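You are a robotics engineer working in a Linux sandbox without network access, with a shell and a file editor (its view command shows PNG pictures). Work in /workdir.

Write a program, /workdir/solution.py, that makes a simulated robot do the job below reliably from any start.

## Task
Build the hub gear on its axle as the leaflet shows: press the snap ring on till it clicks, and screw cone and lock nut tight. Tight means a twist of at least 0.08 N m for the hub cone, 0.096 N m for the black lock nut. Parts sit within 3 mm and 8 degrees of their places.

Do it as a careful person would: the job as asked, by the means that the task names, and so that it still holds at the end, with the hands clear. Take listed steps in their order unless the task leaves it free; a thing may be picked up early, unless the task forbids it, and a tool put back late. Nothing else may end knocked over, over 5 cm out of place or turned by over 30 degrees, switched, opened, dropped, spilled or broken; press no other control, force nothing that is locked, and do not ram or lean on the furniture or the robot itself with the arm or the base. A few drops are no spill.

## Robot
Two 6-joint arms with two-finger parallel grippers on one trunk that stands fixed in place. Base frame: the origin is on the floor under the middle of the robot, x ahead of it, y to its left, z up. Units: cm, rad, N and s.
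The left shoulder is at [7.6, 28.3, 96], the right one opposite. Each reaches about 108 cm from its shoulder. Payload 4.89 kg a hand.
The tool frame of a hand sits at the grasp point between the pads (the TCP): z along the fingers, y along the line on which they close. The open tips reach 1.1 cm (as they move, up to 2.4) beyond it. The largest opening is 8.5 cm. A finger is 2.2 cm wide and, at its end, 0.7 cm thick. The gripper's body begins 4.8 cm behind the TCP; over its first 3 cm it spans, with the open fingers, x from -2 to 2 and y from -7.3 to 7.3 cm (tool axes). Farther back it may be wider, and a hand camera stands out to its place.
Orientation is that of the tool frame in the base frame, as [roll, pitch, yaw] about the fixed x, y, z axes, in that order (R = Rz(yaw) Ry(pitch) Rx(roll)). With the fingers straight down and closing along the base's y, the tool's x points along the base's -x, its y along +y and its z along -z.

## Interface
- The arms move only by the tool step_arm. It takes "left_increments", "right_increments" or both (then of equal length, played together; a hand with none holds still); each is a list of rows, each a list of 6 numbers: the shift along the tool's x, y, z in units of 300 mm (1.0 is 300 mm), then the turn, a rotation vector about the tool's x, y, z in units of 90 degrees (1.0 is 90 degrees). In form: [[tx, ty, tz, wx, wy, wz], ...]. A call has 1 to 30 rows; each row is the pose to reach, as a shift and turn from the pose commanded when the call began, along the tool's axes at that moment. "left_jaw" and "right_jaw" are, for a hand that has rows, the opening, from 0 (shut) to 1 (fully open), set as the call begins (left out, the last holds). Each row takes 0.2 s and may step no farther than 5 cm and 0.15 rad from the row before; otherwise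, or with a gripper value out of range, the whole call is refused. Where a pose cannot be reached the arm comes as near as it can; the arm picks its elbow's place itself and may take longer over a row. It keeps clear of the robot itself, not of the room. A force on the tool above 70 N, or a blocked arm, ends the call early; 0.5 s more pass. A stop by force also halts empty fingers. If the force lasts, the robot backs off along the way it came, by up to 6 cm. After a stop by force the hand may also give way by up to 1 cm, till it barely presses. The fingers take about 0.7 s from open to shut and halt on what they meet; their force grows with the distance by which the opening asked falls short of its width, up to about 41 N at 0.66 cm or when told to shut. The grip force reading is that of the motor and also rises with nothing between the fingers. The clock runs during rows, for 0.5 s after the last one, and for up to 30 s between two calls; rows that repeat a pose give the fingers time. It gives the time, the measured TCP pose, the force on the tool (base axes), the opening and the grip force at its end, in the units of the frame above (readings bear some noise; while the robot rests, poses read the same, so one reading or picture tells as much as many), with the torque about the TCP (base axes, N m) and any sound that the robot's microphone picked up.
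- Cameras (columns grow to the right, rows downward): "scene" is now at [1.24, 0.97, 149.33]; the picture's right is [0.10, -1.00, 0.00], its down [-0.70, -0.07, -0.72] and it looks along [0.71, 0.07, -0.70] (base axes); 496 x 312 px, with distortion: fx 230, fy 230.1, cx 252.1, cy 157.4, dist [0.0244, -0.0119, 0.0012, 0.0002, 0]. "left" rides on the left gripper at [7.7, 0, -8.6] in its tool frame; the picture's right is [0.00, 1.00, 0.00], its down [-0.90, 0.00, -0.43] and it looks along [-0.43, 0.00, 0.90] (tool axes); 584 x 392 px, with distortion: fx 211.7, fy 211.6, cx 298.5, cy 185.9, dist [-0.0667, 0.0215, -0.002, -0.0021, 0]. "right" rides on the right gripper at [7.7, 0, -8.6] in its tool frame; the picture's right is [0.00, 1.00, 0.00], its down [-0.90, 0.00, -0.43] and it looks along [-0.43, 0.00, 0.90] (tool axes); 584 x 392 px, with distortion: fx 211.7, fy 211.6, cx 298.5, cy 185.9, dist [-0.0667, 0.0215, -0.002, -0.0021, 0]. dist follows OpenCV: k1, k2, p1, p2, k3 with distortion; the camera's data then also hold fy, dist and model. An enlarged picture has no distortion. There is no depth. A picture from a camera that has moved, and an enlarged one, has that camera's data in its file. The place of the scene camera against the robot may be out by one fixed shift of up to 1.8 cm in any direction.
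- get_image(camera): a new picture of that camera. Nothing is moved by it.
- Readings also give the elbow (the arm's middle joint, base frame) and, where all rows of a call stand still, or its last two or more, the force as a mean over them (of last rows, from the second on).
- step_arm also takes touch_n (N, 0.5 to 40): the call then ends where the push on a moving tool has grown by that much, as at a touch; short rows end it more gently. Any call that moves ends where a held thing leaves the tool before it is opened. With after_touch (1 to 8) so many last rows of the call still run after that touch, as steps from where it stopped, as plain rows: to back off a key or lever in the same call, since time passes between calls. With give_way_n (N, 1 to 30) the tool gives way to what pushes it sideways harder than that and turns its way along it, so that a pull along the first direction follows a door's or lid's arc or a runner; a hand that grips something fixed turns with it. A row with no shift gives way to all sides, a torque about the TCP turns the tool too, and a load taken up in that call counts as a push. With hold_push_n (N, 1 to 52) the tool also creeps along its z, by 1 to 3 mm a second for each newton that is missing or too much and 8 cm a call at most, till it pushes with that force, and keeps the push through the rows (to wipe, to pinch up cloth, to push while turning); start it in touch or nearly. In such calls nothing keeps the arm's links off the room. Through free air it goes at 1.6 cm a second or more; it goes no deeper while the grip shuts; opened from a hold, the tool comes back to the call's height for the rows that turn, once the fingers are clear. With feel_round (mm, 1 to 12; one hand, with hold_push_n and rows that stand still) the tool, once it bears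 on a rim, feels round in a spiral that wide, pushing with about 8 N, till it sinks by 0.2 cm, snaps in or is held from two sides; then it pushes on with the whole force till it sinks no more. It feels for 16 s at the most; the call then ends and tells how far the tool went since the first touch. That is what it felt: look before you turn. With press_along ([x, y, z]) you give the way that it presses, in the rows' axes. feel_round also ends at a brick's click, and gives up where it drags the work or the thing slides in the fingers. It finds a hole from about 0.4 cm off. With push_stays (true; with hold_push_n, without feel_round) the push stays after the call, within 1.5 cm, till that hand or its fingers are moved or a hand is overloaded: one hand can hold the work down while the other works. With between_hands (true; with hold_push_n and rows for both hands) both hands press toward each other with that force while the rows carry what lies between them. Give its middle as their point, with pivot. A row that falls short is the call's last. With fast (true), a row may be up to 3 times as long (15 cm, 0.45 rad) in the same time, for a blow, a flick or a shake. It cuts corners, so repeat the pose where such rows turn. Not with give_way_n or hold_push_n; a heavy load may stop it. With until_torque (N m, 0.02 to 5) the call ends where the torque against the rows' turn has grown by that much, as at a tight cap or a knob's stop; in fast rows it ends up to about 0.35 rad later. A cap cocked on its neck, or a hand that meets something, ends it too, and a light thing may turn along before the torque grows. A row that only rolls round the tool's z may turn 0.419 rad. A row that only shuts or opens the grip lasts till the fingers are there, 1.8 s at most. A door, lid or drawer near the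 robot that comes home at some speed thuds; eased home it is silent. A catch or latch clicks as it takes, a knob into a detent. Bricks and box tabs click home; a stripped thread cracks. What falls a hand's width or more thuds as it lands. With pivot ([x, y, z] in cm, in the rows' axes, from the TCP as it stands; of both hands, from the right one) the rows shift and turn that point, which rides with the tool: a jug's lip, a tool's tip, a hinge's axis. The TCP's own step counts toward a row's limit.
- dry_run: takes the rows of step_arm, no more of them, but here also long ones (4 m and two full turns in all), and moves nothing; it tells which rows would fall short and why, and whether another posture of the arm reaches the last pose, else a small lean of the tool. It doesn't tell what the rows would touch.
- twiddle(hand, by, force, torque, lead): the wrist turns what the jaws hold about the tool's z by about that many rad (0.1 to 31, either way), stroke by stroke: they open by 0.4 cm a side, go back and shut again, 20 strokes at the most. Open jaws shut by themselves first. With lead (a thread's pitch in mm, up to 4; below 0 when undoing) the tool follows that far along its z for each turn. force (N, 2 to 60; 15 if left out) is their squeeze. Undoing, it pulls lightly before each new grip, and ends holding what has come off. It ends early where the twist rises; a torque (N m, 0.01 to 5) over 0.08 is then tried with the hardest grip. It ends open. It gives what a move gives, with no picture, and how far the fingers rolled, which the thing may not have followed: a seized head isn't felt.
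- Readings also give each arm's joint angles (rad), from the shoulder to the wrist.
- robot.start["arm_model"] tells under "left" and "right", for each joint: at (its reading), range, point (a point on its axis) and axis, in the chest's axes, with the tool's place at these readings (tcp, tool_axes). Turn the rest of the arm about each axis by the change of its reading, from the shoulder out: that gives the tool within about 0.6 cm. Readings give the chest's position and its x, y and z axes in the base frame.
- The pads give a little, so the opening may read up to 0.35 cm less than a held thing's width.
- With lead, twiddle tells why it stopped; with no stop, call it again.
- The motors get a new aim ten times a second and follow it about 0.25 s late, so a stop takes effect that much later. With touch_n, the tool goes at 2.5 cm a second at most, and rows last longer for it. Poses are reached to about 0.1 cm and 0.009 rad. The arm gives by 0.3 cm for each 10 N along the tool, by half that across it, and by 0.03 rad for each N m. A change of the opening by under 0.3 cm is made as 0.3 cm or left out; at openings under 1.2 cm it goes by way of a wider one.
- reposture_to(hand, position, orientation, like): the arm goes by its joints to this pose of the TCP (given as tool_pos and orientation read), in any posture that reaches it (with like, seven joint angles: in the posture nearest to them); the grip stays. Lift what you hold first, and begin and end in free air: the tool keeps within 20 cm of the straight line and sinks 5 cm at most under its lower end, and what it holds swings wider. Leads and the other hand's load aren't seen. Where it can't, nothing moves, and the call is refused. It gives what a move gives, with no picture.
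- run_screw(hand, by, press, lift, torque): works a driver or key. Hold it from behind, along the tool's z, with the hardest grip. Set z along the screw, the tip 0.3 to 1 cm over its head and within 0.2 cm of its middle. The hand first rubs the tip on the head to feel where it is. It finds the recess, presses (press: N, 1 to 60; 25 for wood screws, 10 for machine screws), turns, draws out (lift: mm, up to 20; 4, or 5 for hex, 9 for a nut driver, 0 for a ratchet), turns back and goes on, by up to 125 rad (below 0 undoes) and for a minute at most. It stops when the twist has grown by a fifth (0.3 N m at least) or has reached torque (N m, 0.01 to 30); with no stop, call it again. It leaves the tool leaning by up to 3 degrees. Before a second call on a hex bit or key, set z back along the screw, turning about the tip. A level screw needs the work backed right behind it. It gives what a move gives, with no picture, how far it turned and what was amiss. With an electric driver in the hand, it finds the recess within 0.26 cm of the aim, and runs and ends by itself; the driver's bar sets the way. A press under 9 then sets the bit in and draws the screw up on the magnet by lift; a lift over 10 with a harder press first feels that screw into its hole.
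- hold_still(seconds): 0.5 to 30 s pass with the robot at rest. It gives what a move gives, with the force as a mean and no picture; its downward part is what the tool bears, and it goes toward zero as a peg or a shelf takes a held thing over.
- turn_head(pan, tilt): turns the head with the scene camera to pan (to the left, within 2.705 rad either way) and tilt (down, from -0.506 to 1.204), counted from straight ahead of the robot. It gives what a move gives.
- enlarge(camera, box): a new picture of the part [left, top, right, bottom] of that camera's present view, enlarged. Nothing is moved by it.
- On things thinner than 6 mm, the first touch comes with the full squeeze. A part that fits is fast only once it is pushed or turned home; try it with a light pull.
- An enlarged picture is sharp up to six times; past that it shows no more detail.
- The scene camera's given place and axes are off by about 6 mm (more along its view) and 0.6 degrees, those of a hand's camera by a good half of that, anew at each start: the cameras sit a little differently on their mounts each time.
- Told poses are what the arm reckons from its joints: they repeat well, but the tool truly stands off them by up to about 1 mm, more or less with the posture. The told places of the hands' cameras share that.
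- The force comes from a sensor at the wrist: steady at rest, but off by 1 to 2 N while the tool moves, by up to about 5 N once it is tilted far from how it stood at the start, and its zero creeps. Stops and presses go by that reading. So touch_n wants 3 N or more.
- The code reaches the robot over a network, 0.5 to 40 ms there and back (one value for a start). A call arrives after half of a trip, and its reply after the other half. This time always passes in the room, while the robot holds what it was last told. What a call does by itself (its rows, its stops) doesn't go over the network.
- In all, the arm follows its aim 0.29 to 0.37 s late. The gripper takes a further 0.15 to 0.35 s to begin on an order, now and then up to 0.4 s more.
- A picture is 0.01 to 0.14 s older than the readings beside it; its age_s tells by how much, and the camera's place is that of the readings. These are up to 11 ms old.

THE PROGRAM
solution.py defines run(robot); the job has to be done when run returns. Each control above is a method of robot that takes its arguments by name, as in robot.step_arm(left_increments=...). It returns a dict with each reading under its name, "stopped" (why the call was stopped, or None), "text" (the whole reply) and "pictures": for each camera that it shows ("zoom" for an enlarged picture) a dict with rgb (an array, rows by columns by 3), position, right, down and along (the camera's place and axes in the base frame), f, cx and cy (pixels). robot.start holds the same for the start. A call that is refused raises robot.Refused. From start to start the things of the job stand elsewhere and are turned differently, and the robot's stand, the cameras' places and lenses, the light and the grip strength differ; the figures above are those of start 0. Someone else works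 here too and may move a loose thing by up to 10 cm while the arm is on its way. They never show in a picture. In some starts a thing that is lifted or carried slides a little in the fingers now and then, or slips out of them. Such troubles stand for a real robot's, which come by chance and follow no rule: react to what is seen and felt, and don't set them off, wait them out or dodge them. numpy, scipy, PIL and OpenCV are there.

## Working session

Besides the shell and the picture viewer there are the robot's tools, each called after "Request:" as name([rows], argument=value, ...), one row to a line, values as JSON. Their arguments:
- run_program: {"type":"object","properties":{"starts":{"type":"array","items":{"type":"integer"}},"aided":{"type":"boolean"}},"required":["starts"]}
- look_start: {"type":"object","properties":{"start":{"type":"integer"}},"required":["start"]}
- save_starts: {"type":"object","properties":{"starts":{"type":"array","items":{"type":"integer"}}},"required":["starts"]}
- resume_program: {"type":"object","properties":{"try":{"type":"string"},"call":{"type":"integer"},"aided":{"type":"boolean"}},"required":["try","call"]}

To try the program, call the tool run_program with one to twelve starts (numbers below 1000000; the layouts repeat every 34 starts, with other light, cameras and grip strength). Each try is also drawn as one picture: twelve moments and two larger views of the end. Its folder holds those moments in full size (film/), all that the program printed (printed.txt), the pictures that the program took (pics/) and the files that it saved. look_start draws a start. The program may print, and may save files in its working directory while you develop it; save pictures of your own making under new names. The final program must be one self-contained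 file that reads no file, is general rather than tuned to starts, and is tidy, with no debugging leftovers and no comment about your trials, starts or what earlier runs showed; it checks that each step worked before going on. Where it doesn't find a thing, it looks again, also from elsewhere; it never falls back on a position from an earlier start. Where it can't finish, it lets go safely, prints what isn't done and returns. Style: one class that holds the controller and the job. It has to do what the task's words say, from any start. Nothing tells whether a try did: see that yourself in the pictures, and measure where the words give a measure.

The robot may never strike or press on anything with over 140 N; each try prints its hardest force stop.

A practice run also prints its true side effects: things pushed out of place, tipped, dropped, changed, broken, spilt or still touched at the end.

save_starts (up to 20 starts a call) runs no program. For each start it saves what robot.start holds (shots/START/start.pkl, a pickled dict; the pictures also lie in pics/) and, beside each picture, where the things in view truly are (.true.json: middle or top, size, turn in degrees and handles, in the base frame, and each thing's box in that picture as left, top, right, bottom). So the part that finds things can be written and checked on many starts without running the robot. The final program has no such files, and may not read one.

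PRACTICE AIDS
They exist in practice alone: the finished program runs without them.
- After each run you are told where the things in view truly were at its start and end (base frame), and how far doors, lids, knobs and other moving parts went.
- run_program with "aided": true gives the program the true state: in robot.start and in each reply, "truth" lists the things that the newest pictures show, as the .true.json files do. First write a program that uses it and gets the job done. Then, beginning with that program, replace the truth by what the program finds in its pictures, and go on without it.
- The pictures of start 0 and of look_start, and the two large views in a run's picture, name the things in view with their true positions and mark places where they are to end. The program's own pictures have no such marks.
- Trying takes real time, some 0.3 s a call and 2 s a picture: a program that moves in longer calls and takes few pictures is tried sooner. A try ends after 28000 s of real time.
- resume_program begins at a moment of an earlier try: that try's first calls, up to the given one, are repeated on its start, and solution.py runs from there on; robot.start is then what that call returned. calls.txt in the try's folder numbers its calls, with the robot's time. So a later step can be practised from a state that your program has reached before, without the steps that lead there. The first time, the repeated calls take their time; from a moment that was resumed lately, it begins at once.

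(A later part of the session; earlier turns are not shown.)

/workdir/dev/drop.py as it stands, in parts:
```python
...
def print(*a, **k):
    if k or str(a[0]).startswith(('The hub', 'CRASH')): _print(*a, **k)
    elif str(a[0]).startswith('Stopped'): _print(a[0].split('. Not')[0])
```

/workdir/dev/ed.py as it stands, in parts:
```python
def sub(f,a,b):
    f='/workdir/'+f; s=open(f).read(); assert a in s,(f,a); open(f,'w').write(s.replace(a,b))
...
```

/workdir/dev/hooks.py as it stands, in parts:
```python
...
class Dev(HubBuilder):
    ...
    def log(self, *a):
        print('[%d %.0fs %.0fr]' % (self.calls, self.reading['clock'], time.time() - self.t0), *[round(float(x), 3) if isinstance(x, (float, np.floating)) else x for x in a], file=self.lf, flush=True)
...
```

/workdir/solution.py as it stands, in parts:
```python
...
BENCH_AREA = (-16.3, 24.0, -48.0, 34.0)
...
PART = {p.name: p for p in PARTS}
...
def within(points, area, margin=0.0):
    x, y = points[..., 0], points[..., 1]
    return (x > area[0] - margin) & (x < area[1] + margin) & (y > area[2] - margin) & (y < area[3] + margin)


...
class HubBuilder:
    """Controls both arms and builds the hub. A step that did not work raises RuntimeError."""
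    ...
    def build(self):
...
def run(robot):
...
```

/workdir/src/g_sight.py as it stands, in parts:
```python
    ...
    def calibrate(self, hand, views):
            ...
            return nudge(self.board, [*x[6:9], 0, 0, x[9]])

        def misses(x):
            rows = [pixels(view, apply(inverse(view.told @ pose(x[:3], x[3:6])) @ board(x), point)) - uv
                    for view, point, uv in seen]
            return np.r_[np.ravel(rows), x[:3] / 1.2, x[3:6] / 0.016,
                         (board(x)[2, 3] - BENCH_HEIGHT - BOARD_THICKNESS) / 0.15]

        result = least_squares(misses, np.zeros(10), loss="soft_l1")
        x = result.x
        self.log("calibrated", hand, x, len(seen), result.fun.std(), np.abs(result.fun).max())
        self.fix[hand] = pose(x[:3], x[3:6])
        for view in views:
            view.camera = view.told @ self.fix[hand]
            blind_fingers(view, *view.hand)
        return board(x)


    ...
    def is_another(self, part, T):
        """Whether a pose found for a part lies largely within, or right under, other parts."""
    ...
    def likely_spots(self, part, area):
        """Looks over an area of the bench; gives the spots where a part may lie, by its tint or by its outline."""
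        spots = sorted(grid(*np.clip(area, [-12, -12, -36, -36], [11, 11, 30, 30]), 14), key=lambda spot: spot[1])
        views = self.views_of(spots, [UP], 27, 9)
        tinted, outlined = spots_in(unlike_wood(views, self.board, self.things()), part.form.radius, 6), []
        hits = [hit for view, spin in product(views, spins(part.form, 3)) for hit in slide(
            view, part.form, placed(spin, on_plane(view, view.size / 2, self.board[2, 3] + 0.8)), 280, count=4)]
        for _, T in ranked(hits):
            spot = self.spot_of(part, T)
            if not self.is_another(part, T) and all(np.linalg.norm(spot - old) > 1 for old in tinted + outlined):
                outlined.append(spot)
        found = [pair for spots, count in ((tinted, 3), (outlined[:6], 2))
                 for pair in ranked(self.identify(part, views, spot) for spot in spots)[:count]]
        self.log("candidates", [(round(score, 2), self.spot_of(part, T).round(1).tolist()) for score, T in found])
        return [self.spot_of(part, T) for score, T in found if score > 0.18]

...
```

```bash
cd /workdir; sed -n 291,530p src/h_job.py; for f in build.sh hooks.py main.py drop.py dry.py tr.py; do echo "## $f"; cat dev/$f; done
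```

```text
        room = np.minimum(cKDTree(apply(inverse(self.board), self.obstacles())[:, :2]).query(spots)[0], 4.5)
        order = np.argsort(spots[:, 0] + 0.1 * np.abs(spots[:, 1]) - 8 * room)
        return spots[order][room[order] > min(radius + 0.5, room.max() - 0.7)][:60:4]

    def put_aside(self, hand, on_peg):
        """Sets a held part down as upright as the hand can turn it: a thin one on its peg if allowed, else on the board."""
        load, points, boxes = self.held[hand], self.obstacles(), self.hand_boxes(self.opening(hand) + 0.5)
        form, spots = load.part.form, self.free_spots(load.part.form.radius)
        tools = [facing(*np.radians(angles)) for angles in product(range(-180, 180, 30), range(-85, 61, 5))]
        turns = [T @ load.pose for T in sorted(tools, key=lambda T: lean_of(T @ load.pose) - 0.1 * lean_of(T))]
        places = [placed(turn, load.part.home[:3, 3]) for turn in turns
                  if on_peg and load.part.low < 0 and lean_of(turn) < 0.08]
        places += [set_down(form, placed(turn, [*spot, 0])) for turn, spot in product(turns, spots)]
        for place in places:
            goal = self.board @ place @ inverse(load.pose)
            above = shifted(goal, UP * 3.5)
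            if self.spare(hand, goal, above) > 0.5 and self.is_free(hand, [shifted(goal, UP * 0.7), above], boxes, points, 0.1):
                self.log('ASIDE', place[:3, 3], np.degrees(lean_of(place)), np.degrees(lean_of(goal)))
                self.travel(hand, above)
                self.move(hand, shifted(goal, UP * (self.let_go_height(goal, boxes, points) + 0.03)), step=0.5, touch_n=6)
                self.where[load.part.name] = self.board @ place
                self.way = [self.board @ place]
                return self.let_go(hand, 4.0)
        raise RuntimeError(f"there is no room to set the {load.part.name} down")

    def push_clear(self, part):
        """Pushes a part that cannot be gripped to a freer spot, with the shut fingertips."""
        T = self.where[part.name]
        hull, points, boxes = apply(T, part.form.hull), self.obstacles(part.name, T), self.hand_boxes(0)
        heights = max(hull[:, 2].min() + 0.25, hull[:, 2].mean() - 0.4), self.board[2, 3] + 0.15
        tree, choices = cKDTree(points[points[:, 2] > hull[:, 2].min() + 0.3]), []
        for way in level(around(1, np.arange(12) * np.pi / 6), 0):
            room = [tree.query(hull + distance * way)[0].min() for distance in (0, 0.7, 1.5, 3)]
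            end = self.spot_of(part, shifted(T, 3 * way))
            if (min(room) < min(room[0] - 0.1, 0.5) or room[-1] < min(room[0] + 0.5, 1.5)
                    or not within(end, BENCH_AREA, -part.form.radius) or ground(end) > ground(self.spot_of(part, T))):
                continue
            for hand, z, heading, lean in product(HANDS, heights, range(-180, 180, 30), range(-60, 31, 15)):
                start = (pose([*hull[:, :2].mean(0), z]) @ facing(*np.radians([heading, lean]))
                         @ pose([-PAD * np.sign(lean), 0, -tip_reach(0)]))
                while gap_to(boxes, apply(inverse(start), np.vstack([hull, hull - 1.5 * UP]))) < 0.2:
                    start = shifted(start, -0.3 * way)
                poses = [shifted(start, by) for by in (3 * UP, 0 * UP, 1.7 * way, 3.4 * way, 3.4 * way + 3 * UP)]
                if self.spare(hand, *poses) > 0.3 and self.is_free(hand, poses, boxes, points, 0.1):
                    gain = min(room[-1], 3) - way @ self.board[:3, 0] - 2 * abs(lean) + abs(way @ start[:3, 1])
                    choices.append((gain - self.tried(start), (hand, poses, way)))
        if not choices:
            raise RuntimeError(f"the {part.name} lies out of reach")
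        hand, poses, way = best(choices)[1]
        self.log("PUSH", hand, np.degrees(lean_of(poses[0])), way @ self.board[:3, :3])
        self.missed.append(poses[1])
        self.travel(hand, poses[0], jaw=0.01)
        self.move(hand, poses[1], step=0.5, touch_n=6)
        self.move(hand, shifted(self.aim[hand], 3.4 * way), step=0.3, touch_n=10)
        self.move(hand, shifted(self.aim[hand], 3.5 * UP), step=0.8)
        self.where[part.name], self.way = shifted(T, 2.5 * way), [T]

    def move_aside(self, part):
        """Brings a part that lies awkwardly to where it can be gripped better."""
        grips = rough_grips(part)
        plan = self.plan(part, grips, []) or self.plan(part, grips, [], play=0.45)
        if not plan:
            return self.push_clear(part)
        self.take(part, plan)
        self.put_aside(plan.hand, on_peg=np.linalg.norm((plan.lying - self.board @ part.home)[:3, 3]) > 0.3)

    def mount_part(self, part, again):
        """Takes a part from where it lies to its seat and checks it there."""
        play = 0.9 if part.name in TWIST else 0.28
        if again > 1:
            self.find_stand()
        last = self.where.get(part.name, self.stand @ part.seat)
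        if again and self.on_stand(last):
            seat = min(self.seat_poses(part), key=lambda T: apart(T, last))
            if self.is_seated(self.nearest_hand(seat[:3, 3]), part, seat, play):
                return
        if (again or part.name in LOOSE) and not self.on_stand(self.where.get(part.name, self.stand)):
            self.find(part)
        if len(self.missed) > 1:
            self.find_neighbours(part)
        plan = self.plan(part, all_turns(fitting_grips(part), part.flats), self.seat_poses(part))
        if not plan:
            self.move_aside(part)
            raise RuntimeError(f"the {part.name} could not be taken to the axle as it lay")
        self.take(part, plan)
        seat = self.fit_on(plan.hand, plan.seat)
        self.let_go(plan.hand, self.way_off_axle(plan.hand))
        if not self.is_seated(plan.hand, part, seat, play):
            raise RuntimeError(f"the {part.name} does not sit right")

    # ------------------------------------------------------------ snap ring and threads

    def press_snap_ring(self, part, again):
        """Presses on the ring with both fingertips till it is heard to snap."""
        ring, opening = self.where[part.name], 3.5
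        top, points, boxes = apply(ring, UP * part.form.height), self.obstacles(near=ring), self.hand_boxes(opening)
        choices = []
        for hand, lean, heading in product(HANDS, SMALL_LEANS, np.radians(np.arange(-90, 91, 15))):
            T = pose(top) @ facing(heading, lean) @ pose([-PAD * min(lean / 0.06, 1), 0, -tip_reach(opening)])
            if self.spare(hand, T, shifted(T, UP * 4)) > 0.2 and self.is_free(hand, [shifted(T, UP)], boxes, points, 0.1):
                turn = abs(wrap(self.posture(hand, T).roll - again, np.pi))
                choices.append((-lean - 0.01 * (turn + (hand in self.parked)), (hand, T)))
        if not choices:
            raise RuntimeError("the snap ring is out of reach")
        hand, T = best(choices)[1]
        self.travel(hand, shifted(T, UP * 4), jaw=opening)
        self.move(hand, shifted(T, UP * 0.5))
        self.move(hand, shifted(T, UP * -0.3), step=0.2, touch_n=6)
        self.log("touch", (self.tool(hand) - T)[:3, 3], self.force(hand), self.sounds)
        for force in (36, 52):
            if "snap" not in self.sounds:
                self.follow(hand, [self.aim[hand]] * 4, hold_push_n=force, press_along=(-UP @ T[:3, :3]).tolist())
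                self.log("press", force, (self.tool(hand) - T)[:3, 3], self.force(hand), self.opening(hand), self.sounds)
        self.move(hand, shifted(T, UP * 4), jaw=opening + 0.6)
        if "snap" not in self.sounds:
            raise RuntimeError("the snap ring did not click")

    def turning_pose(self, part):
        """The hand that can turn a nut on the axle, its pose at the start of a stroke and the stroke's angle."""
        nut = self.where[part.name]
        points, boxes = self.obstacles(part.name, nut), self.hand_boxes(part.width + 0.9)
        for lean in SMALL_LEANS:
            stroke, choices = np.pi if lean < 0.08 else np.pi / 3, []
            for hand, k in product(HANDS, range(6)):
                down = facing(yaw_of(nut) + k * np.pi / 3) @ pose([0, 0, -tip_reach(part.width)])
                tips = nut[:3, 3] + UP * (part.low + 0.08 + 0.8 * lean)
                start = pose(tips, lean * np.cross(self.posture(hand, shifted(down, tips)).outward, UP)) @ down
                poses = [start @ pose(turn=UP * stroke * share) for share in np.linspace(0, 1, 13)]
                if (self.spare(hand, *poses, shifted(start, UP * 2.2)) > 0.15
                        and self.is_free(hand, poses, boxes, points, 0)):
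                    choices.append((-abs(self.posture(hand, poses[6]).roll) - (hand in self.parked), (hand, start)))
            if choices:
                return (*best(choices)[1], stroke)
        raise RuntimeError(f"the {part.name} is out of reach")

    def run_down(self, part):
        """Turns a nut down its thread, stroke by stroke, till it meets resistance at its seat."""
        hand, start, stroke = self.turning_pose(part)
        nut = self.where[part.name]
        left = nut[2, 3] - (self.stand @ part.seat)[2, 3]
        self.travel(hand, shifted(start, UP * 2.2), jaw=part.width + 1.0)
        angle, sunk, stops = 0.0, 0.0, 0
        while stops < (1 if sunk > left - 0.15 else 3) and sunk < left + 0.3:
            self.move(hand, shifted(start, -UP * min(sunk, left)) @ pose(turn=UP * wrap(angle, np.pi / 3)), step=0.6)
            reply = self.order("twiddle", hand=hand, by=stroke, lead=10 * PITCH, torque=0.08)
            self.aim[hand], self.aim_weight[hand] = self.tool(hand), 1
            angle += reply["fingers rolled"]
            if reply["stopped"]: self.log("twiddled", angle, left, (self.tool(hand) - start)[:3, 3], wrap(yaw_of(inverse(start) @ self.tool(hand)) - angle, np.pi / 3), self.force(hand), self.opening(hand))
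            sunk, stops = angle * PITCH / 2 / np.pi, stops + 1 if reply["stopped"] else 0
        self.move(hand, shifted(self.aim[hand], UP * self.way_off_axle(hand)), step=0.6, jaw=part.width + 1.0)
        if not self.is_seated(hand, part, pose(nut[:3, 3] - UP * left, UP * (yaw_of(nut) - angle)), 0.2):
            raise RuntimeError(f"the {part.name} does not run down its thread")

    def twist(self, hand):
        """The torque about the upright that the wrist feels, as a mean of several readings."""
        readings = [dict(self.reading)] + [self.order("hold_still", seconds=0.5) for _ in range(2)]
        return np.mean([reading[f"{hand}_wrist_torque"][2] for reading in readings])

    def screw(self, part, again):
        """Runs a nut down, then turns it on in small steps till it holds well over the twist asked for."""
        if again:
            self.mount_part(part, again)
        self.run_down(part)
        hand, start, _ = self.turning_pose(part)
        self.travel(hand, shifted(start, UP * 2.2), jaw=part.width + 1.0)
        self.move(hand, start, step=0.6)
        rest, twist = self.twist(hand), 0.0
        self.set_jaw(hand, 0)
        self.log('gripped', rest, self.reading[f"{hand}_wrist_torque"][2], self.opening(hand))
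        for angle in np.arange(1, 11) * 0.025:
            if twist < 1.6 * TWIST[part.name]:
                self.follow(hand, [start @ pose(turn=UP * angle)])
                twist = self.twist(hand) - rest
                self.log('step', angle, twist, self.force(hand), self.opening(hand))
        self.set_jaw(hand, part.width + 1.0)
        self.move(hand, shifted(self.aim[hand], UP * self.way_off_axle(hand)), step=0.6)
        if twist < 1.25 * TWIST[part.name]:
            raise RuntimeError(f"the {part.name} is not tight")

    # ------------------------------------------------------------ the job

    def recover(self):
        """Frees and lifts the hands after a step went wrong; a part that is still held is set down."""
        for hand in set(HANDS) - self.parked:
            load, tool = self.held[hand], self.tool(hand)
            lift = self.way_off_axle(hand) if self.on_stand(tool) else max(self.board[2, 3] + 7 - tool[2, 3], 0.5)
            if self.holds(hand):
                self.move(hand, shifted(tool, UP * lift), step=0.8)
                self.put_aside(hand, on_peg=True)
                continue
            if load:
                self.way.append(tool)
                if np.hypot(*(tool - self.stand)[:2, 3]) > 5:
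                    self.where[load.part.name] = self.way[0]
            self.let_go(hand, lift)

    def persist(self, step, part):
        """Does a step, and begins it anew from a safe state if it goes wrong."""
        self.missed, self.way = [], []
        for again in range(TRIES):
            try:
                if again:
                    self.recover()
                return step(part, again)
            except (RuntimeError, ValueError) as trouble:
                print(f"{part.name}: {trouble}")
                self.log("TROUBLE", trouble, "" if isinstance(trouble, RuntimeError) else traceback.format_exc())
        raise RuntimeError(f"the {part.name} could not be fitted")

    def withdraw(self):
        """Takes both hands clear; what one still holds is first lowered till it touches down."""
        for hand in HANDS:
            with suppress(RuntimeError):
                if self.holds(hand):
                    self.move(hand, placed(self.aim[hand], [*self.aim[hand][:2, 3], BENCH_HEIGHT]), step=0.5, touch_n=6)
                    self.let_go(hand, self.way_off_axle(hand))
                self.park(hand)

    def build(self):
        try:
            self.take_stock(self.map_bench())
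            for part in PARTS:
                self.snapshot(part.name)
                self.persist(self.mount_part, part)
                if part.name == "snap ring":
                    self.persist(self.press_snap_ring, part)
                if part.name in TWIST:
                    self.persist(self.screw, part)
                self.built.append(part.name)
            print("The hub is built.")
        except (RuntimeError, ValueError) as trouble:
            print(f"Stopped: {trouble}. Not done: {', '.join(p.name for p in PARTS if p.name not in self.built)}.")
            with suppress(RuntimeError, ValueError):
                if any(self.held.values()):
                    self.recover()
        self.withdraw()
## build.sh
#!/bin/bash
# build.sh main.py [statefile]
cd /workdir
cat src/[a-y]_*.py dev/hooks.py > solution.py
if [ -n "$2" ]; then echo "STATE = $(cat $2)" >> solution.py; else echo "STATE = None" >> solution.py; fi
cat $1 >> solution.py
python3 -m py_compile solution.py
## hooks.py

import pickle, time, traceback, json
np.set_printoptions(suppress=True, linewidth=200, precision=3)
class Dev(HubBuilder):
    n = 0
    def __init__(self, robot):
        self.lf = open('log.txt', 'w'); self.cf = open('replies.txt', 'w'); self.calls = 0; self.t0 = time.time(); self.true = {}
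        for c in ('left', 'right', 'scene'):
            if c not in robot.start.setdefault('pictures', {}):
                r = robot.get_image(camera=c); robot.start['pictures'][c] = r['pictures'][c]
        if 'left_tool_pos' not in robot.start:
            robot.start.update({k: v for k, v in robot.hold_still(seconds=0.5).items() if k != 'pictures'})
        super().__init__(robot)
    def log(self, *a):
        print('[%d %.0fs %.0fr]' % (self.calls, self.reading['clock'], time.time() - self.t0), *[round(float(x), 3) if isinstance(x, (float, np.floating)) else x for x in a], file=self.lf, flush=True)
    def order(self, control, **a):
        r = super().order(control, **a); self.calls += 1
        print('##', self.calls, control, {k: (v if 'incr' not in k else (len(v), np.round(v[-1], 4).tolist())) for k, v in a.items()}, '\n' + r['text'], file=self.cf, flush=True)
        odd = [l for l in r['text'].split('\n') if not l.startswith(('clock', 'left_', 'right_', 'chest', 'head', 'left joints', 'right joints')) and 'times; it has' not in l]
        if odd: self.log('   >>', control, odd)
        return r
    def note(self, name, view, form, T, score, *more):
        self.n += 1; fn = '%03d_%s' % (self.n, name.replace(' ', '_'))
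        self.log(fn, score, *more)
        ok, png = cv2.imencode('.png', view.rgb)
        pickle.dump(dict(png=png, f=view.f, centre=view.centre, told=view.told, camera=view.camera, blind=cv2.imencode('.png', view.blind)[1], screens=[(vars(f), t) for f, t in view.screens], form=vars(form) if form else None, T=T, board=self.board, score=score, truth=self.reading.get('truth'), reading={k: v for k, v in self.reading.items() if k.startswith(('left_', 'right_'))}), open(fn + '.pkl', 'wb'))
    def true_pose(self, part):
        c = [t for t in self.reading.get('truth', []) if part.name.startswith(t['name']) and (t['name'] == 'planet gear' or t['name'] == part.name)]
        if not c: return None
        return c[min(int(part.name[-1]) - 1, len(c) - 1)] if part.name[-1].isdigit() else c[0]
    def truth(self, part):
        t = self.true_pose(part)
        if t is None: return ''
        return 'TRUE %s z %s yaw %.0f tilt %s' % (apply(inverse(self.board), t['centre'])[:2].round(2), np.round(np.array(t['foot_top_z']) - 75.2, 1), wrap(t['yaw'] + 90 - np.degrees(yaw_of(self.board)), 360), t['tilt'])
    def snapshot(self, tag):
        self.log('STATE', tag)
        d = dict(offset={k: v.tolist() for k, v in self.offset.items()}, mount={k: v.tolist() for k, v in self.mount.items()}, fix={k: v.tolist() for k, v in self.fix.items()}, board=self.board.tolist(), stand=self.stand.tolist(), leaflet=self.leaflet.tolist(), where={k: v.tolist() for k, v in self.where.items()}, built=self.built, parked=list(self.parked), calls=self.calls,
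                 held={h: l and (l.part.name, l.pose.tolist()) for h, l in self.held.items()})
        open('state_%d.txt' % self.calls, 'w').write(repr(d))
    def restore(self, d):
        self.fix = {k: np.array(v) for k, v in d['fix'].items()}; self.board = np.array(d['board']); self.where = {k: np.array(v) for k, v in d['where'].items()}
        self.stand = np.array(d.get('stand', d['board'])); self.leaflet = np.array(d.get('leaflet', pose([0, -.5, 0])))
        self.mount = {k: np.array(v) for k, v in d['mount'].items()}
        self.offset = {k: np.array(v) for k, v in d['offset'].items()}
        self.aim = {h: self.tool(h) for h in HANDS}
        self.built = d['built']; self.parked = set(d['parked']); self.calls = d['calls']
        self.held = {h: l and Record(part=PART[l[0]], pose=np.array(l[1])) for h, l in d['held'].items()}
    def true_board(self):
        s = self
        A = np.array([p.home[:2, 3] for p in LANDMARKS if s.true_pose(p)]); Q = np.array([s.true_pose(p)['centre'][:2] for p in LANDMARKS if s.true_pose(p)])
        a = A - A.mean(0); b = Q - Q.mean(0); th = np.arctan2((a[:, 0] * b[:, 1] - a[:, 1] * b[:, 0]).sum(), (a * b).sum())
        return pose([*Q.mean(0), 75.2], UP * th) @ pose([*-A.mean(0), 0])
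## main.py

def run(robot):
    s = Dev(robot)
    try:
        if STATE:
            s.restore(STATE); s.take_stock = lambda v: None; s.map_bench = lambda: None
            PARTS[:] = [p for p in PARTS if p.name not in s.built]
        else:
            stock = s.take_stock
            def ts(views):
                for v in views: s.note('tile', v, None, None, 0)
                stock(views)
            s.take_stock = ts
        s.build(); s.log('END', len(s.built))
    except Exception:
        s.log(traceback.format_exc()); print("CRASH")
## drop.py

class Dropper(Dev):
    todo = set()
    def follow(self, hand, poses, jaw=None, **o):
        load = self.held[hand]
        if load and load.part.name in self.todo and len(poses) > 12 and not o:
            self.todo.discard(load.part.name)
            k = 1 + int(self.rng.random() ** 2 * 0.75 * len(poses))
            super().follow(hand, poses[:k])
            self.log('DROP', load.part.name, apply(inverse(self.board), (self.tool(hand) @ load.pose)[:3, 3]))
            super().follow(hand, [poses[k - 1]] * int(self.rng.integers(2, 6)) + poses[k:k + 3], jaw=self.opening(hand) + 0.6)
            super().follow(hand, [self.aim[hand]], jaw=0)
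            self.order('get_image', camera=hand); self.log('   fell', self.truth(load.part))
            return dict(stopped='the held thing left the tool')
        return super().follow(hand, poses, jaw, **o)

def run(robot):
    s = Dropper(robot); s.rng = np.random.default_rng(int(robot.start['left_tool_pos'][0] * 100) + SEED)
    s.todo = {p.name for p in PARTS if s.rng.random() < (0.12 if 'planet g' in p.name else 0.36)}
    try:
        views = s.map_bench()
        for v in views: s.note('tile', v, None, None, 0)
        s.take_stock(views); s.take_stock = lambda v: None; s.map_bench = lambda: None
        s.build(); s.log('END', len(s.built))
        for part in PARTS[len(s.built) + 1:]:
            if part.name in s.todo:
                def pick(part, again):
                    if again or part.name in LOOSE: s.find(part)
                    seats = [s.stand @ pose(UP * 11.5, UP * k * np.pi / 6) for k in range(12)]
                    plan = s.plan(part, all_turns(fitting_grips(part), part.flats), seats)
                    if not plan: s.move_aside(part); raise RuntimeError('rough')
                    s.take(part, plan)
                    if not again: s.travel(plan.hand, s.over_axle(plan.seat, 1.6) @ plan.grip)
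                    s.put_aside(plan.hand, True)
                s.snapshot(part.name)
                try: s.persist(pick, part); s.log('PICKED', part.name)
                except RuntimeError as e: s.log('FAILED', e); s.recover()
    except Exception:
        s.log(traceback.format_exc()); print("CRASH")
SEED = 1
_print = print
def print(*a, **k):
    if k or str(a[0]).startswith(('The hub', 'CRASH')): _print(*a, **k)
    elif str(a[0]).startswith('Stopped'): _print(a[0].split('. Not')[0])
## dry.py
exec(open('/workdir/dev/fake.py').read())
import traceback
def locate(views,form,guess,*a,**k): return .8,guess.copy()
settle=locate; kept_in_range=lambda v,f,T,g:T
for k in map(int,sys.argv[1:]):
    s=builder(k,f'data/state{k}.txt'); s.parked=set(); t0=time.time(); S=Record(tw=0,rows=0,calls=0,slip=set(os.environ.get('SLIP','').split(',')))
    s.log=lambda *a: a[0] in ('ASIDE',) and print(*a); s.truth=lambda p:''; s.map_bench=lambda:None; s.take_stock=lambda v:None
    def snap(n): S.part=PART[n]; S.tw=0
    s.snapshot=snap; W=dict(s.where); s.aim={h:s.tool(h) for h in HANDS}
    def recognise(views,board,form,spot): return .8,W[S.part.name]
    s.find_stand=lambda:None
    s.look=lambda h,p,r: Record(camera=s.camera_pose(h,s.tool(h)))
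    def order(c,**a):
        r=dict(stopped=None); S.calls+=1
        for h in HANDS:
            if h+'_increments' in a:
                P=[s.aim[h]]+[s.aim[h]@pose(np.array(x[:3])*30,np.array(x[3:])*np.pi/2) for x in a[h+'_increments']]; S.rows+=len(P)-1
                for x,y in zip(P,P[1:]):
                    d=inverse(x)@y
                    if np.linalg.norm(d[:3,3])>5 or np.linalg.norm(turn_of(d))>.15: print('STEP',S.part.name,np.linalg.norm(d[:3,3]),np.linalg.norm(turn_of(d)))
                if s.spare(h,*P[1:])<0.05: print('REACH',S.part.name,s.spare(h,*P[1:]),[f.name for f in traceback.extract_stack()[-5:-1]])
                r[h+'_tool_pos']=P[-1][:3,3]-s.offset[h]; r[h+'_orientation']=Rotation.from_matrix(P[-1][:3,:3]).as_euler('xyz')
                if h+'_jaw' in a: r[h+'_gripper_width']=max(a[h+'_jaw']*OPEN,S.part.width if abs(a[h+'_jaw']*OPEN-3.5)>.01 else 0); r[h+'_grip_force']=30*(a[h+'_jaw']*OPEN<S.part.width); r[h+'_wrist_torque']=[0,0,.2*(a[h+'_jaw']==0)]
                if 'hold_push_n' in a: s.sounds+='snap'
                if s.held[h] and S.part.name in S.slip and len(P)>12: S.slip.discard(S.part.name); r['stopped']='x'
        if c=='twiddle':
            S.tw+=a['by']; r['fingers rolled']=a['by']; r['stopped']='twist' if S.tw>37 else None; h=a['hand']
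            r[h+'_orientation']=Rotation.from_matrix((s.tool(h)@pose(turn=UP*a['by']))[:3,:3]).as_euler('xyz')
        s.reading.update(r); return dict(s.reading)
    s.order=order
    for h in HANDS: s.park(h)
    s.build(); print(k,S.calls,S.rows,'%.0fs'%(time.time()-t0),flush=True)
## tr.py
# tr.py rundirs -> one line per part that had trouble
import re,sys
for d in sys.argv[1:]:
    print('==',d.split('/')[-1]); ev=[]; part='map'
    def flush():
        if ev: print('  ',part+':',' '.join(ev))
    for l in open(d+'/log.txt'):
        m=re.match(r'\[(\d+) \d+s \d+r\] +(.*)',l)
        if not m:
            if 'Error' in l and not l.startswith(' '): ev.append(l.strip()[:80])
            continue
        t=m[2]
        if t.startswith('STATE'): flush(); ev=[]; part=m[1]+' '+t[6:]
        elif t.startswith('DROP'): ev.append('DROP z%.0f'%float(t.rstrip(']').split()[-1]))
        elif t.startswith('fell'): ev.append('('+re.sub(r' +',' ',re.sub(r'fell|TRUE|yaw \S+','',t)).strip()+')')
        elif t.startswith('TROUBLE'): ev.append('|'+re.sub(r'the '+part.split(' ',1)[-1]+' ?','',t[8:])[:24])
        elif t.startswith(('PICKED','FAILED','END')): ev.append(t[:6])
    flush()
```

```bash
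cd /workdir; (python3 dev/dry.py 4 2>&1 | tail -20) & (SLIP="sun gear,clutch,driver,lock washer" python3 dev/dry.py 14 2>&1 | tail -30); wait; cat dev/fake.py dev/off.py dev/ed.py dev/t.py dev/lg.sh dev/show.py
```

```text
The hub is built.
4 341 3019 36s
sun gear: the left hand did not get where it was sent
ASIDE [-10.5    -6.397   0.   ] 0.0 170.00000000000003
clutch: the left hand did not get where it was sent
ASIDE [-3.21 17.41  0.6 ] 0.0 170.00000000000003
driver: the right hand did not get where it was sent
ASIDE [-8.54   0.483  0.059] 1.999999999999765 145.0
REACH hub cone -0.14807106710127016 ['screw', 'run_down', 'move', 'follow']
REACH hub cone -0.14807106710125595 ['persist', 'screw', 'move', 'follow']
lock washer: the left hand did not get where it was sent
ASIDE [-11.45 -22.89   0.9 ] 8.537736462515939e-07 169.99999999999997
The hub is built.
14 428 4512 76s
# offline HubBuilder with a fake robot
exec(open('/workdir/dev/rep.py').read())
exec(''.join(open(f).read() for f in sorted(glob.glob('/workdir/src/[f-y]_*.py'))))
def builder(start,state=None):
    s=HubBuilder(Record(start=pickle.load(open(f'/workdir/shots/{start%34}/start.pkl','rb')))); s.log=print; s.note=lambda *a:None
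    if state:
        d=eval(open(state).read())
        for k in ('fix','where','mount','offset'): setattr(s,k,{a:np.array(b) for a,b in d[k].items()})
        s.board=np.array(d['board']); s.stand=np.array(d.get('stand',d['board'])); s.leaflet=np.array(d.get('leaflet',pose([0,-.5,0]))); s.built=d['built']; s.parked=set(d['parked'])
    return s
import glob,json,sys,os,time
for f in sorted(glob.glob('/workdir/src/[a-e]_*.py')): exec(compile(open(f).read(),f,'exec'))
np.set_printoptions(suppress=True,linewidth=170,precision=3)
def load(p,fix=np.eye(4)):
    d=json.load(open(p+'.json')); d['rgb']=cv2.imread(p+'.png')[:,:,::-1]
    v=make_view(d,fix,np.zeros(3)); v.meta=d; v.name=p.split('/')[-1]; return v
def draw(v,items,edges=False,scale=1,crop=None):
    im=cv2.resize(np.ascontiguousarray(v.rgb[:,:,::-1]),None,fx=scale,fy=scale,interpolation=cv2.INTER_CUBIC)
    P=lambda p:tuple(np.rint((p+.5)*scale-.5).astype(int))
    if edges:
        for p in v.points: cv2.circle(im,P(p),0,(255,255,0),-1)
    for form,T in items:
        _,uv,an=outline(v,form,inverse(v.camera)@T); _,ok=nearest_edges(v,uv,an,1.5)
        for p,o in zip(uv,ok): cv2.circle(im,P(p),1 if scale>1 else 0,(0,255,0) if o else (0,0,255),-1)
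    if crop:
        form,T=items[0]; m=apply(T,[0,0,form.height/2]); c=project(v,m)
        r=1.25*np.hypot(form.radius,form.height/2)*v.f/apply(inverse(v.camera),m)[2]
        k=crop/(2*r)
        im=cv2.warpAffine(np.ascontiguousarray(v.rgb[:,:,::-1]),np.array([[k,0,crop/2-k*c[0]],[0,k,crop/2-k*c[1]]]),(crop,crop),flags=cv2.INTER_LINEAR)
        for form,T in items:
            _,uv,an=outline(v,form,inverse(v.camera)@T); _,ok=nearest_edges(v,uv,an,1.5)
            for p,o in zip(uv,ok):
                q=np.rint((p-c)*k+crop/2).astype(int); cv2.rectangle(im,tuple(q),tuple(q+(crop>250)),(0,255,0) if o else (0,0,255),-1)
    return im
def tile(ims,cols,out='/workdir/pics/m.png',labels=None):
    H=max(i.shape[0] for i in ims);W=max(i.shape[1] for i in ims); rows=(len(ims)+cols-1)//cols
    o=np.zeros((rows*H,cols*W,3),np.uint8)
    for k,i in enumerate(ims):
        o[k//cols*H:k//cols*H+i.shape[0],k%cols*W:k%cols*W+i.shape[1]]=i
        if labels: cv2.putText(o,labels[k],(k%cols*W+2,k//cols*H+12),0,0.42,(0,255,255),1,cv2.LINE_AA)
    cv2.imwrite(out,o)
def ortho(v,T,half,size=440,grid=None,halfy=None):
    """plane z=0 of frame T; x up the page is T's x, right is -y"""
    hy=halfy or half; k=size/(2*half); W=int(2*hy*k)
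    a,b=np.meshgrid(hy-(np.arange(W)+.5)/k,half-(np.arange(size)+.5)/k)
    uv=project(v,apply(T,np.stack([b,a,0*a],-1))).astype(np.float32)
    g=cv2.remap(np.ascontiguousarray(v.rgb[:,:,::-1]),uv[...,0],uv[...,1],cv2.INTER_LINEAR)
    g=(255*(g/255.)**.75).astype(np.uint8)
    if grid:
        for t in np.arange(-int(hy/grid),int(hy/grid)+1)*grid:
            u=min(W-1,int((hy-t)*k)); g[::5,u]=(255,255,0); cv2.putText(g,'%g'%round(t,2),(u-8,size-3),0,.35,(255,255,255))
        for t in np.arange(-int(half/grid),int(half/grid)+1)*grid:
            u=min(size-1,int((half-t)*k)); g[u,::5]=(255,255,0); cv2.putText(g,'%g'%round(t,2),(0,u+4),0,.35,(255,255,255))
    return g
def tri(obs):
    A=np.zeros((3,3));b=np.zeros(3)
    for v,uv in obs:
        d=unit(v.camera[:3,:3]@np.r_[(np.array(uv)-v.centre)/v.f,1]); M=np.eye(3)-np.outer(d,d); A+=M; b+=M@v.camera[:3,3]
    return np.linalg.solve(A,b)
import pickle
def loadp(f):
    d=pickle.load(open(f,'rb')); rgb=cv2.imdecode(d['png'],1); pts,an=find_edges(rgb)
    v=Record(rgb=rgb,f=d['f'],centre=d['centre'],size=np.array(rgb.shape[1::-1]),told=d['told'],camera=d['camera'],points=pts,angles=an,blind=cv2.imdecode(d['blind'],0),screens=[(Record(**{'side_on':None,**a}),t) for a,t in d['screens']],trees={},maps={},name=os.path.basename(f)[:-4],meta=d)
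    return v,(Record(**{'side_on':None,**d['form']}) if d['form'] else None),d['T']
def sub(f,a,b):
    f='/workdir/'+f; s=open(f).read(); assert a in s,(f,a); open(f,'w').write(s.replace(a,b))
def cut(f,a,b,new):
    f='/workdir/'+f; s=open(f).read(); i=s.index(a); j=s.index(b,i+1) if b else len(s); open(f,'w').write(s[:i]+new+s[j:])
exec(open('/workdir/dev/cases.py').read())
for c in CASES[:-2]:
    s,part=case(*c); print(c,part.name); t0=time.time()
    s.travel=s.move=lambda *a,**k:None
    try: s.push_clear(part)
    except RuntimeError as e: print(e)
    print('  %.1fs'%(time.time()-t0))
s=builder(11,'runs/021_start11/state_210.txt'); part=PART['planet gear 4']; s.where.pop(part.name); V=[]
for f in sorted(glob.glob('runs/021_start11/pics/*_zoom.json'),key=lambda f:int(os.path.basename(f).split('_')[0])):
    d=json.load(open(f)); n=int(os.path.basename(f).split('_')[0]); p=apply(inverse(s.board),d['position'])
    if 290<n<350 and p[2]>25:
        print(n,p); h='left'; d['rgb']=cv2.imread(f[:-4]+'png')[:,:,::-1]; v=make_view(d,s.fix[h],s.offset[h]); blind_fingers(v,v.told@inverse(s.mount[h]),8.5); V.append(v)
s.views_of=lambda *a:V[:6]; t0=time.time(); print(s.likely_spots(part,BENCH_AREA),time.time()-t0)
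#!/bin/bash
# lg.sh rundir  -> compact log
grep -v "_tile\|calib\|tight\|_board\|_close\|taken\|~~~\|\^^^\|^  File\|^    " $1/log.txt | sed -E 's/; the commanded.*//; s/np.float64\(([0-9]\.[0-9]{0,2})[0-9]*\)/\1/g; s/the force on the tool changed by as much as was asked/touch/; s/ +/ /g; s/\[ /[/g; s/^\[([0-9]+) [0-9]+s [0-9]+r\]/\1/; s/(\.[0-9]{2})[0-9]+/\1/g' | cut -c1-${2:-160}
exec(open('/workdir/dev/off.py').read())
# show.py cols scale files
ims=[];lab=[];k=float(sys.argv[2])
for f in sys.argv[3:]:
    v,form,T=loadp(f); im=cv2.resize(np.ascontiguousarray(v.rgb[:,:,::-1]),None,fx=k,fy=k,interpolation=cv2.INTER_AREA if k<1 else cv2.INTER_CUBIC)
    cs,_=cv2.findContours(cv2.resize(v.blind,None,fx=k,fy=k),cv2.RETR_LIST,cv2.CHAIN_APPROX_SIMPLE); cv2.drawContours(im,cs,-1,(255,128,0),1)
    if form is not None and T is not None:
        _,uv,an=outline(v,form,inverse(v.camera)@T); _,ok=nearest_edges(v,uv,an,1.5)
        for p,o in zip(uv,ok): cv2.circle(im,tuple(np.rint((p+.5)*k-.5).astype(int)),0 if k<1.3 else 1,(0,255,0) if o else (0,0,255),-1)
    ims.append(im); lab.append(v.name+' %.2f'%v.meta['score'])
tile(ims,int(sys.argv[1]),labels=lab)
```

```bash
cd /workdir; python3 - <<'E'
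exec(open('dev/ed.py').read())
sub('src/g_sight.py',"""            if not self.is_another(part, T) and all(np.linalg.norm(spot - old) > 1 for old in tinted + outlined):
""","""            if (within(spot, BENCH_AREA) and not self.is_another(part, T)
                    and all(np.linalg.norm(spot - old) > 1 for old in tinted + outlined)):
""")
sub('src/g_sight.py',"""        result = least_squares(misses, np.zeros(10), loss="soft_l1")
        x = result.x
        self.log("calibrated", hand, x, len(seen), result.fun.std(), np.abs(result.fun).max())
""","""        x = least_squares(misses, np.zeros(10), loss="soft_l1").x
        self.log("calibrated", hand, x, len(seen), misses(x).std(), np.abs(misses(x)).max())
""")
sub('dev/hooks.py',"Record(part=PART[l[0]], pose","Record(part=PART[l[0]], width=PART[l[0]].width, pose")
E
cat > dev/final.py <<'E'
# builds the clean solution.py from src/
import glob,re,sys,py_compile
out=[]
for f in sorted(glob.glob('/workdir/src/[a-h]_*.py')):
    for l in open(f):
        if re.search(r'self\.(log|note|snapshot|truth)\(',l) or l.rstrip().endswith('#dev'): continue
        out.append(l)
s=''.join(out).rstrip()+'\n\n\ndef run(robot):\n    HubBuilder(robot).build()\n'
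s=re.sub(r'\n+(# -{20,})',r'\n\n\n\1',s)
s=re.sub(r'\n{3,}(    )',r'\n\n\1',s)
dst=sys.argv[1] if len(sys.argv)>1 else '/workdir/solution.py'
open(dst,'w').write(s); py_compile.compile(dst,doraise=True)
for n,l in enumerate(s.split('\n'),1):
    if len(l)>120: print('LONG',n,len(l),l.strip()[:70])
print(len(s.split('\n')),'lines')
E
python3 dev/final.py /tmp/sol.py; python3 -m pyflakes /tmp/sol.py 2>&1 | head
```

```text
LONG 307 136 turned([(BORE, 2.225, 0, 0.3), (BORE, 0.85, 0.3, 0.9)], edges=2 * [cir
LONG 348 121 [path(level(rectangle(*BOARD_AREA), 0), spacing=1.8), path(level(recta
LONG 350 121 *[circle(p.form.radius, p.home[2, 3] + 0.3, p.home[:2, 3])[::6] for p 
LONG 1178 130 (-7, 12, -0.5, 0.3), (-8, 20, -1.5, 0), (-7, 14, 0, -0.4), (-8, 22, 1.
LONG 1368 123 """Of (cost, seat) pairs the one that suits a grip best, if it costs l
LONG 1410 125 if gap < -0.03 or cost >= lowest or not self.is_free(hand, approach, b
LONG 1490 122 for start, z, tip in product(spins if score < 0.45 else [T], (-0.3, 0,
LONG 1554 121 for attempt, offset in enumerate([(0, 0), (0, 0), (0, 0), (0.13, 0), (
LONG 1599 122 amiss = best([(score + 0.1 + form.wire, None), *(found for found in fi
LONG 1617 124 """Sets a held part down as upright as the hand can turn it: a thin on
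LONG 1628 128 if self.spare(hand, goal, above) > 0.5 and self.is_free(hand, [shifted
LONG 1630 122 self.move(hand, shifted(goal, UP * (self.let_go_height(goal, boxes, po
LONG 1709 122 if self.spare(hand, T, shifted(T, UP * 4)) > 0.2 and self.is_free(hand
1843 lines
python3.13: No module named pyflakes
```

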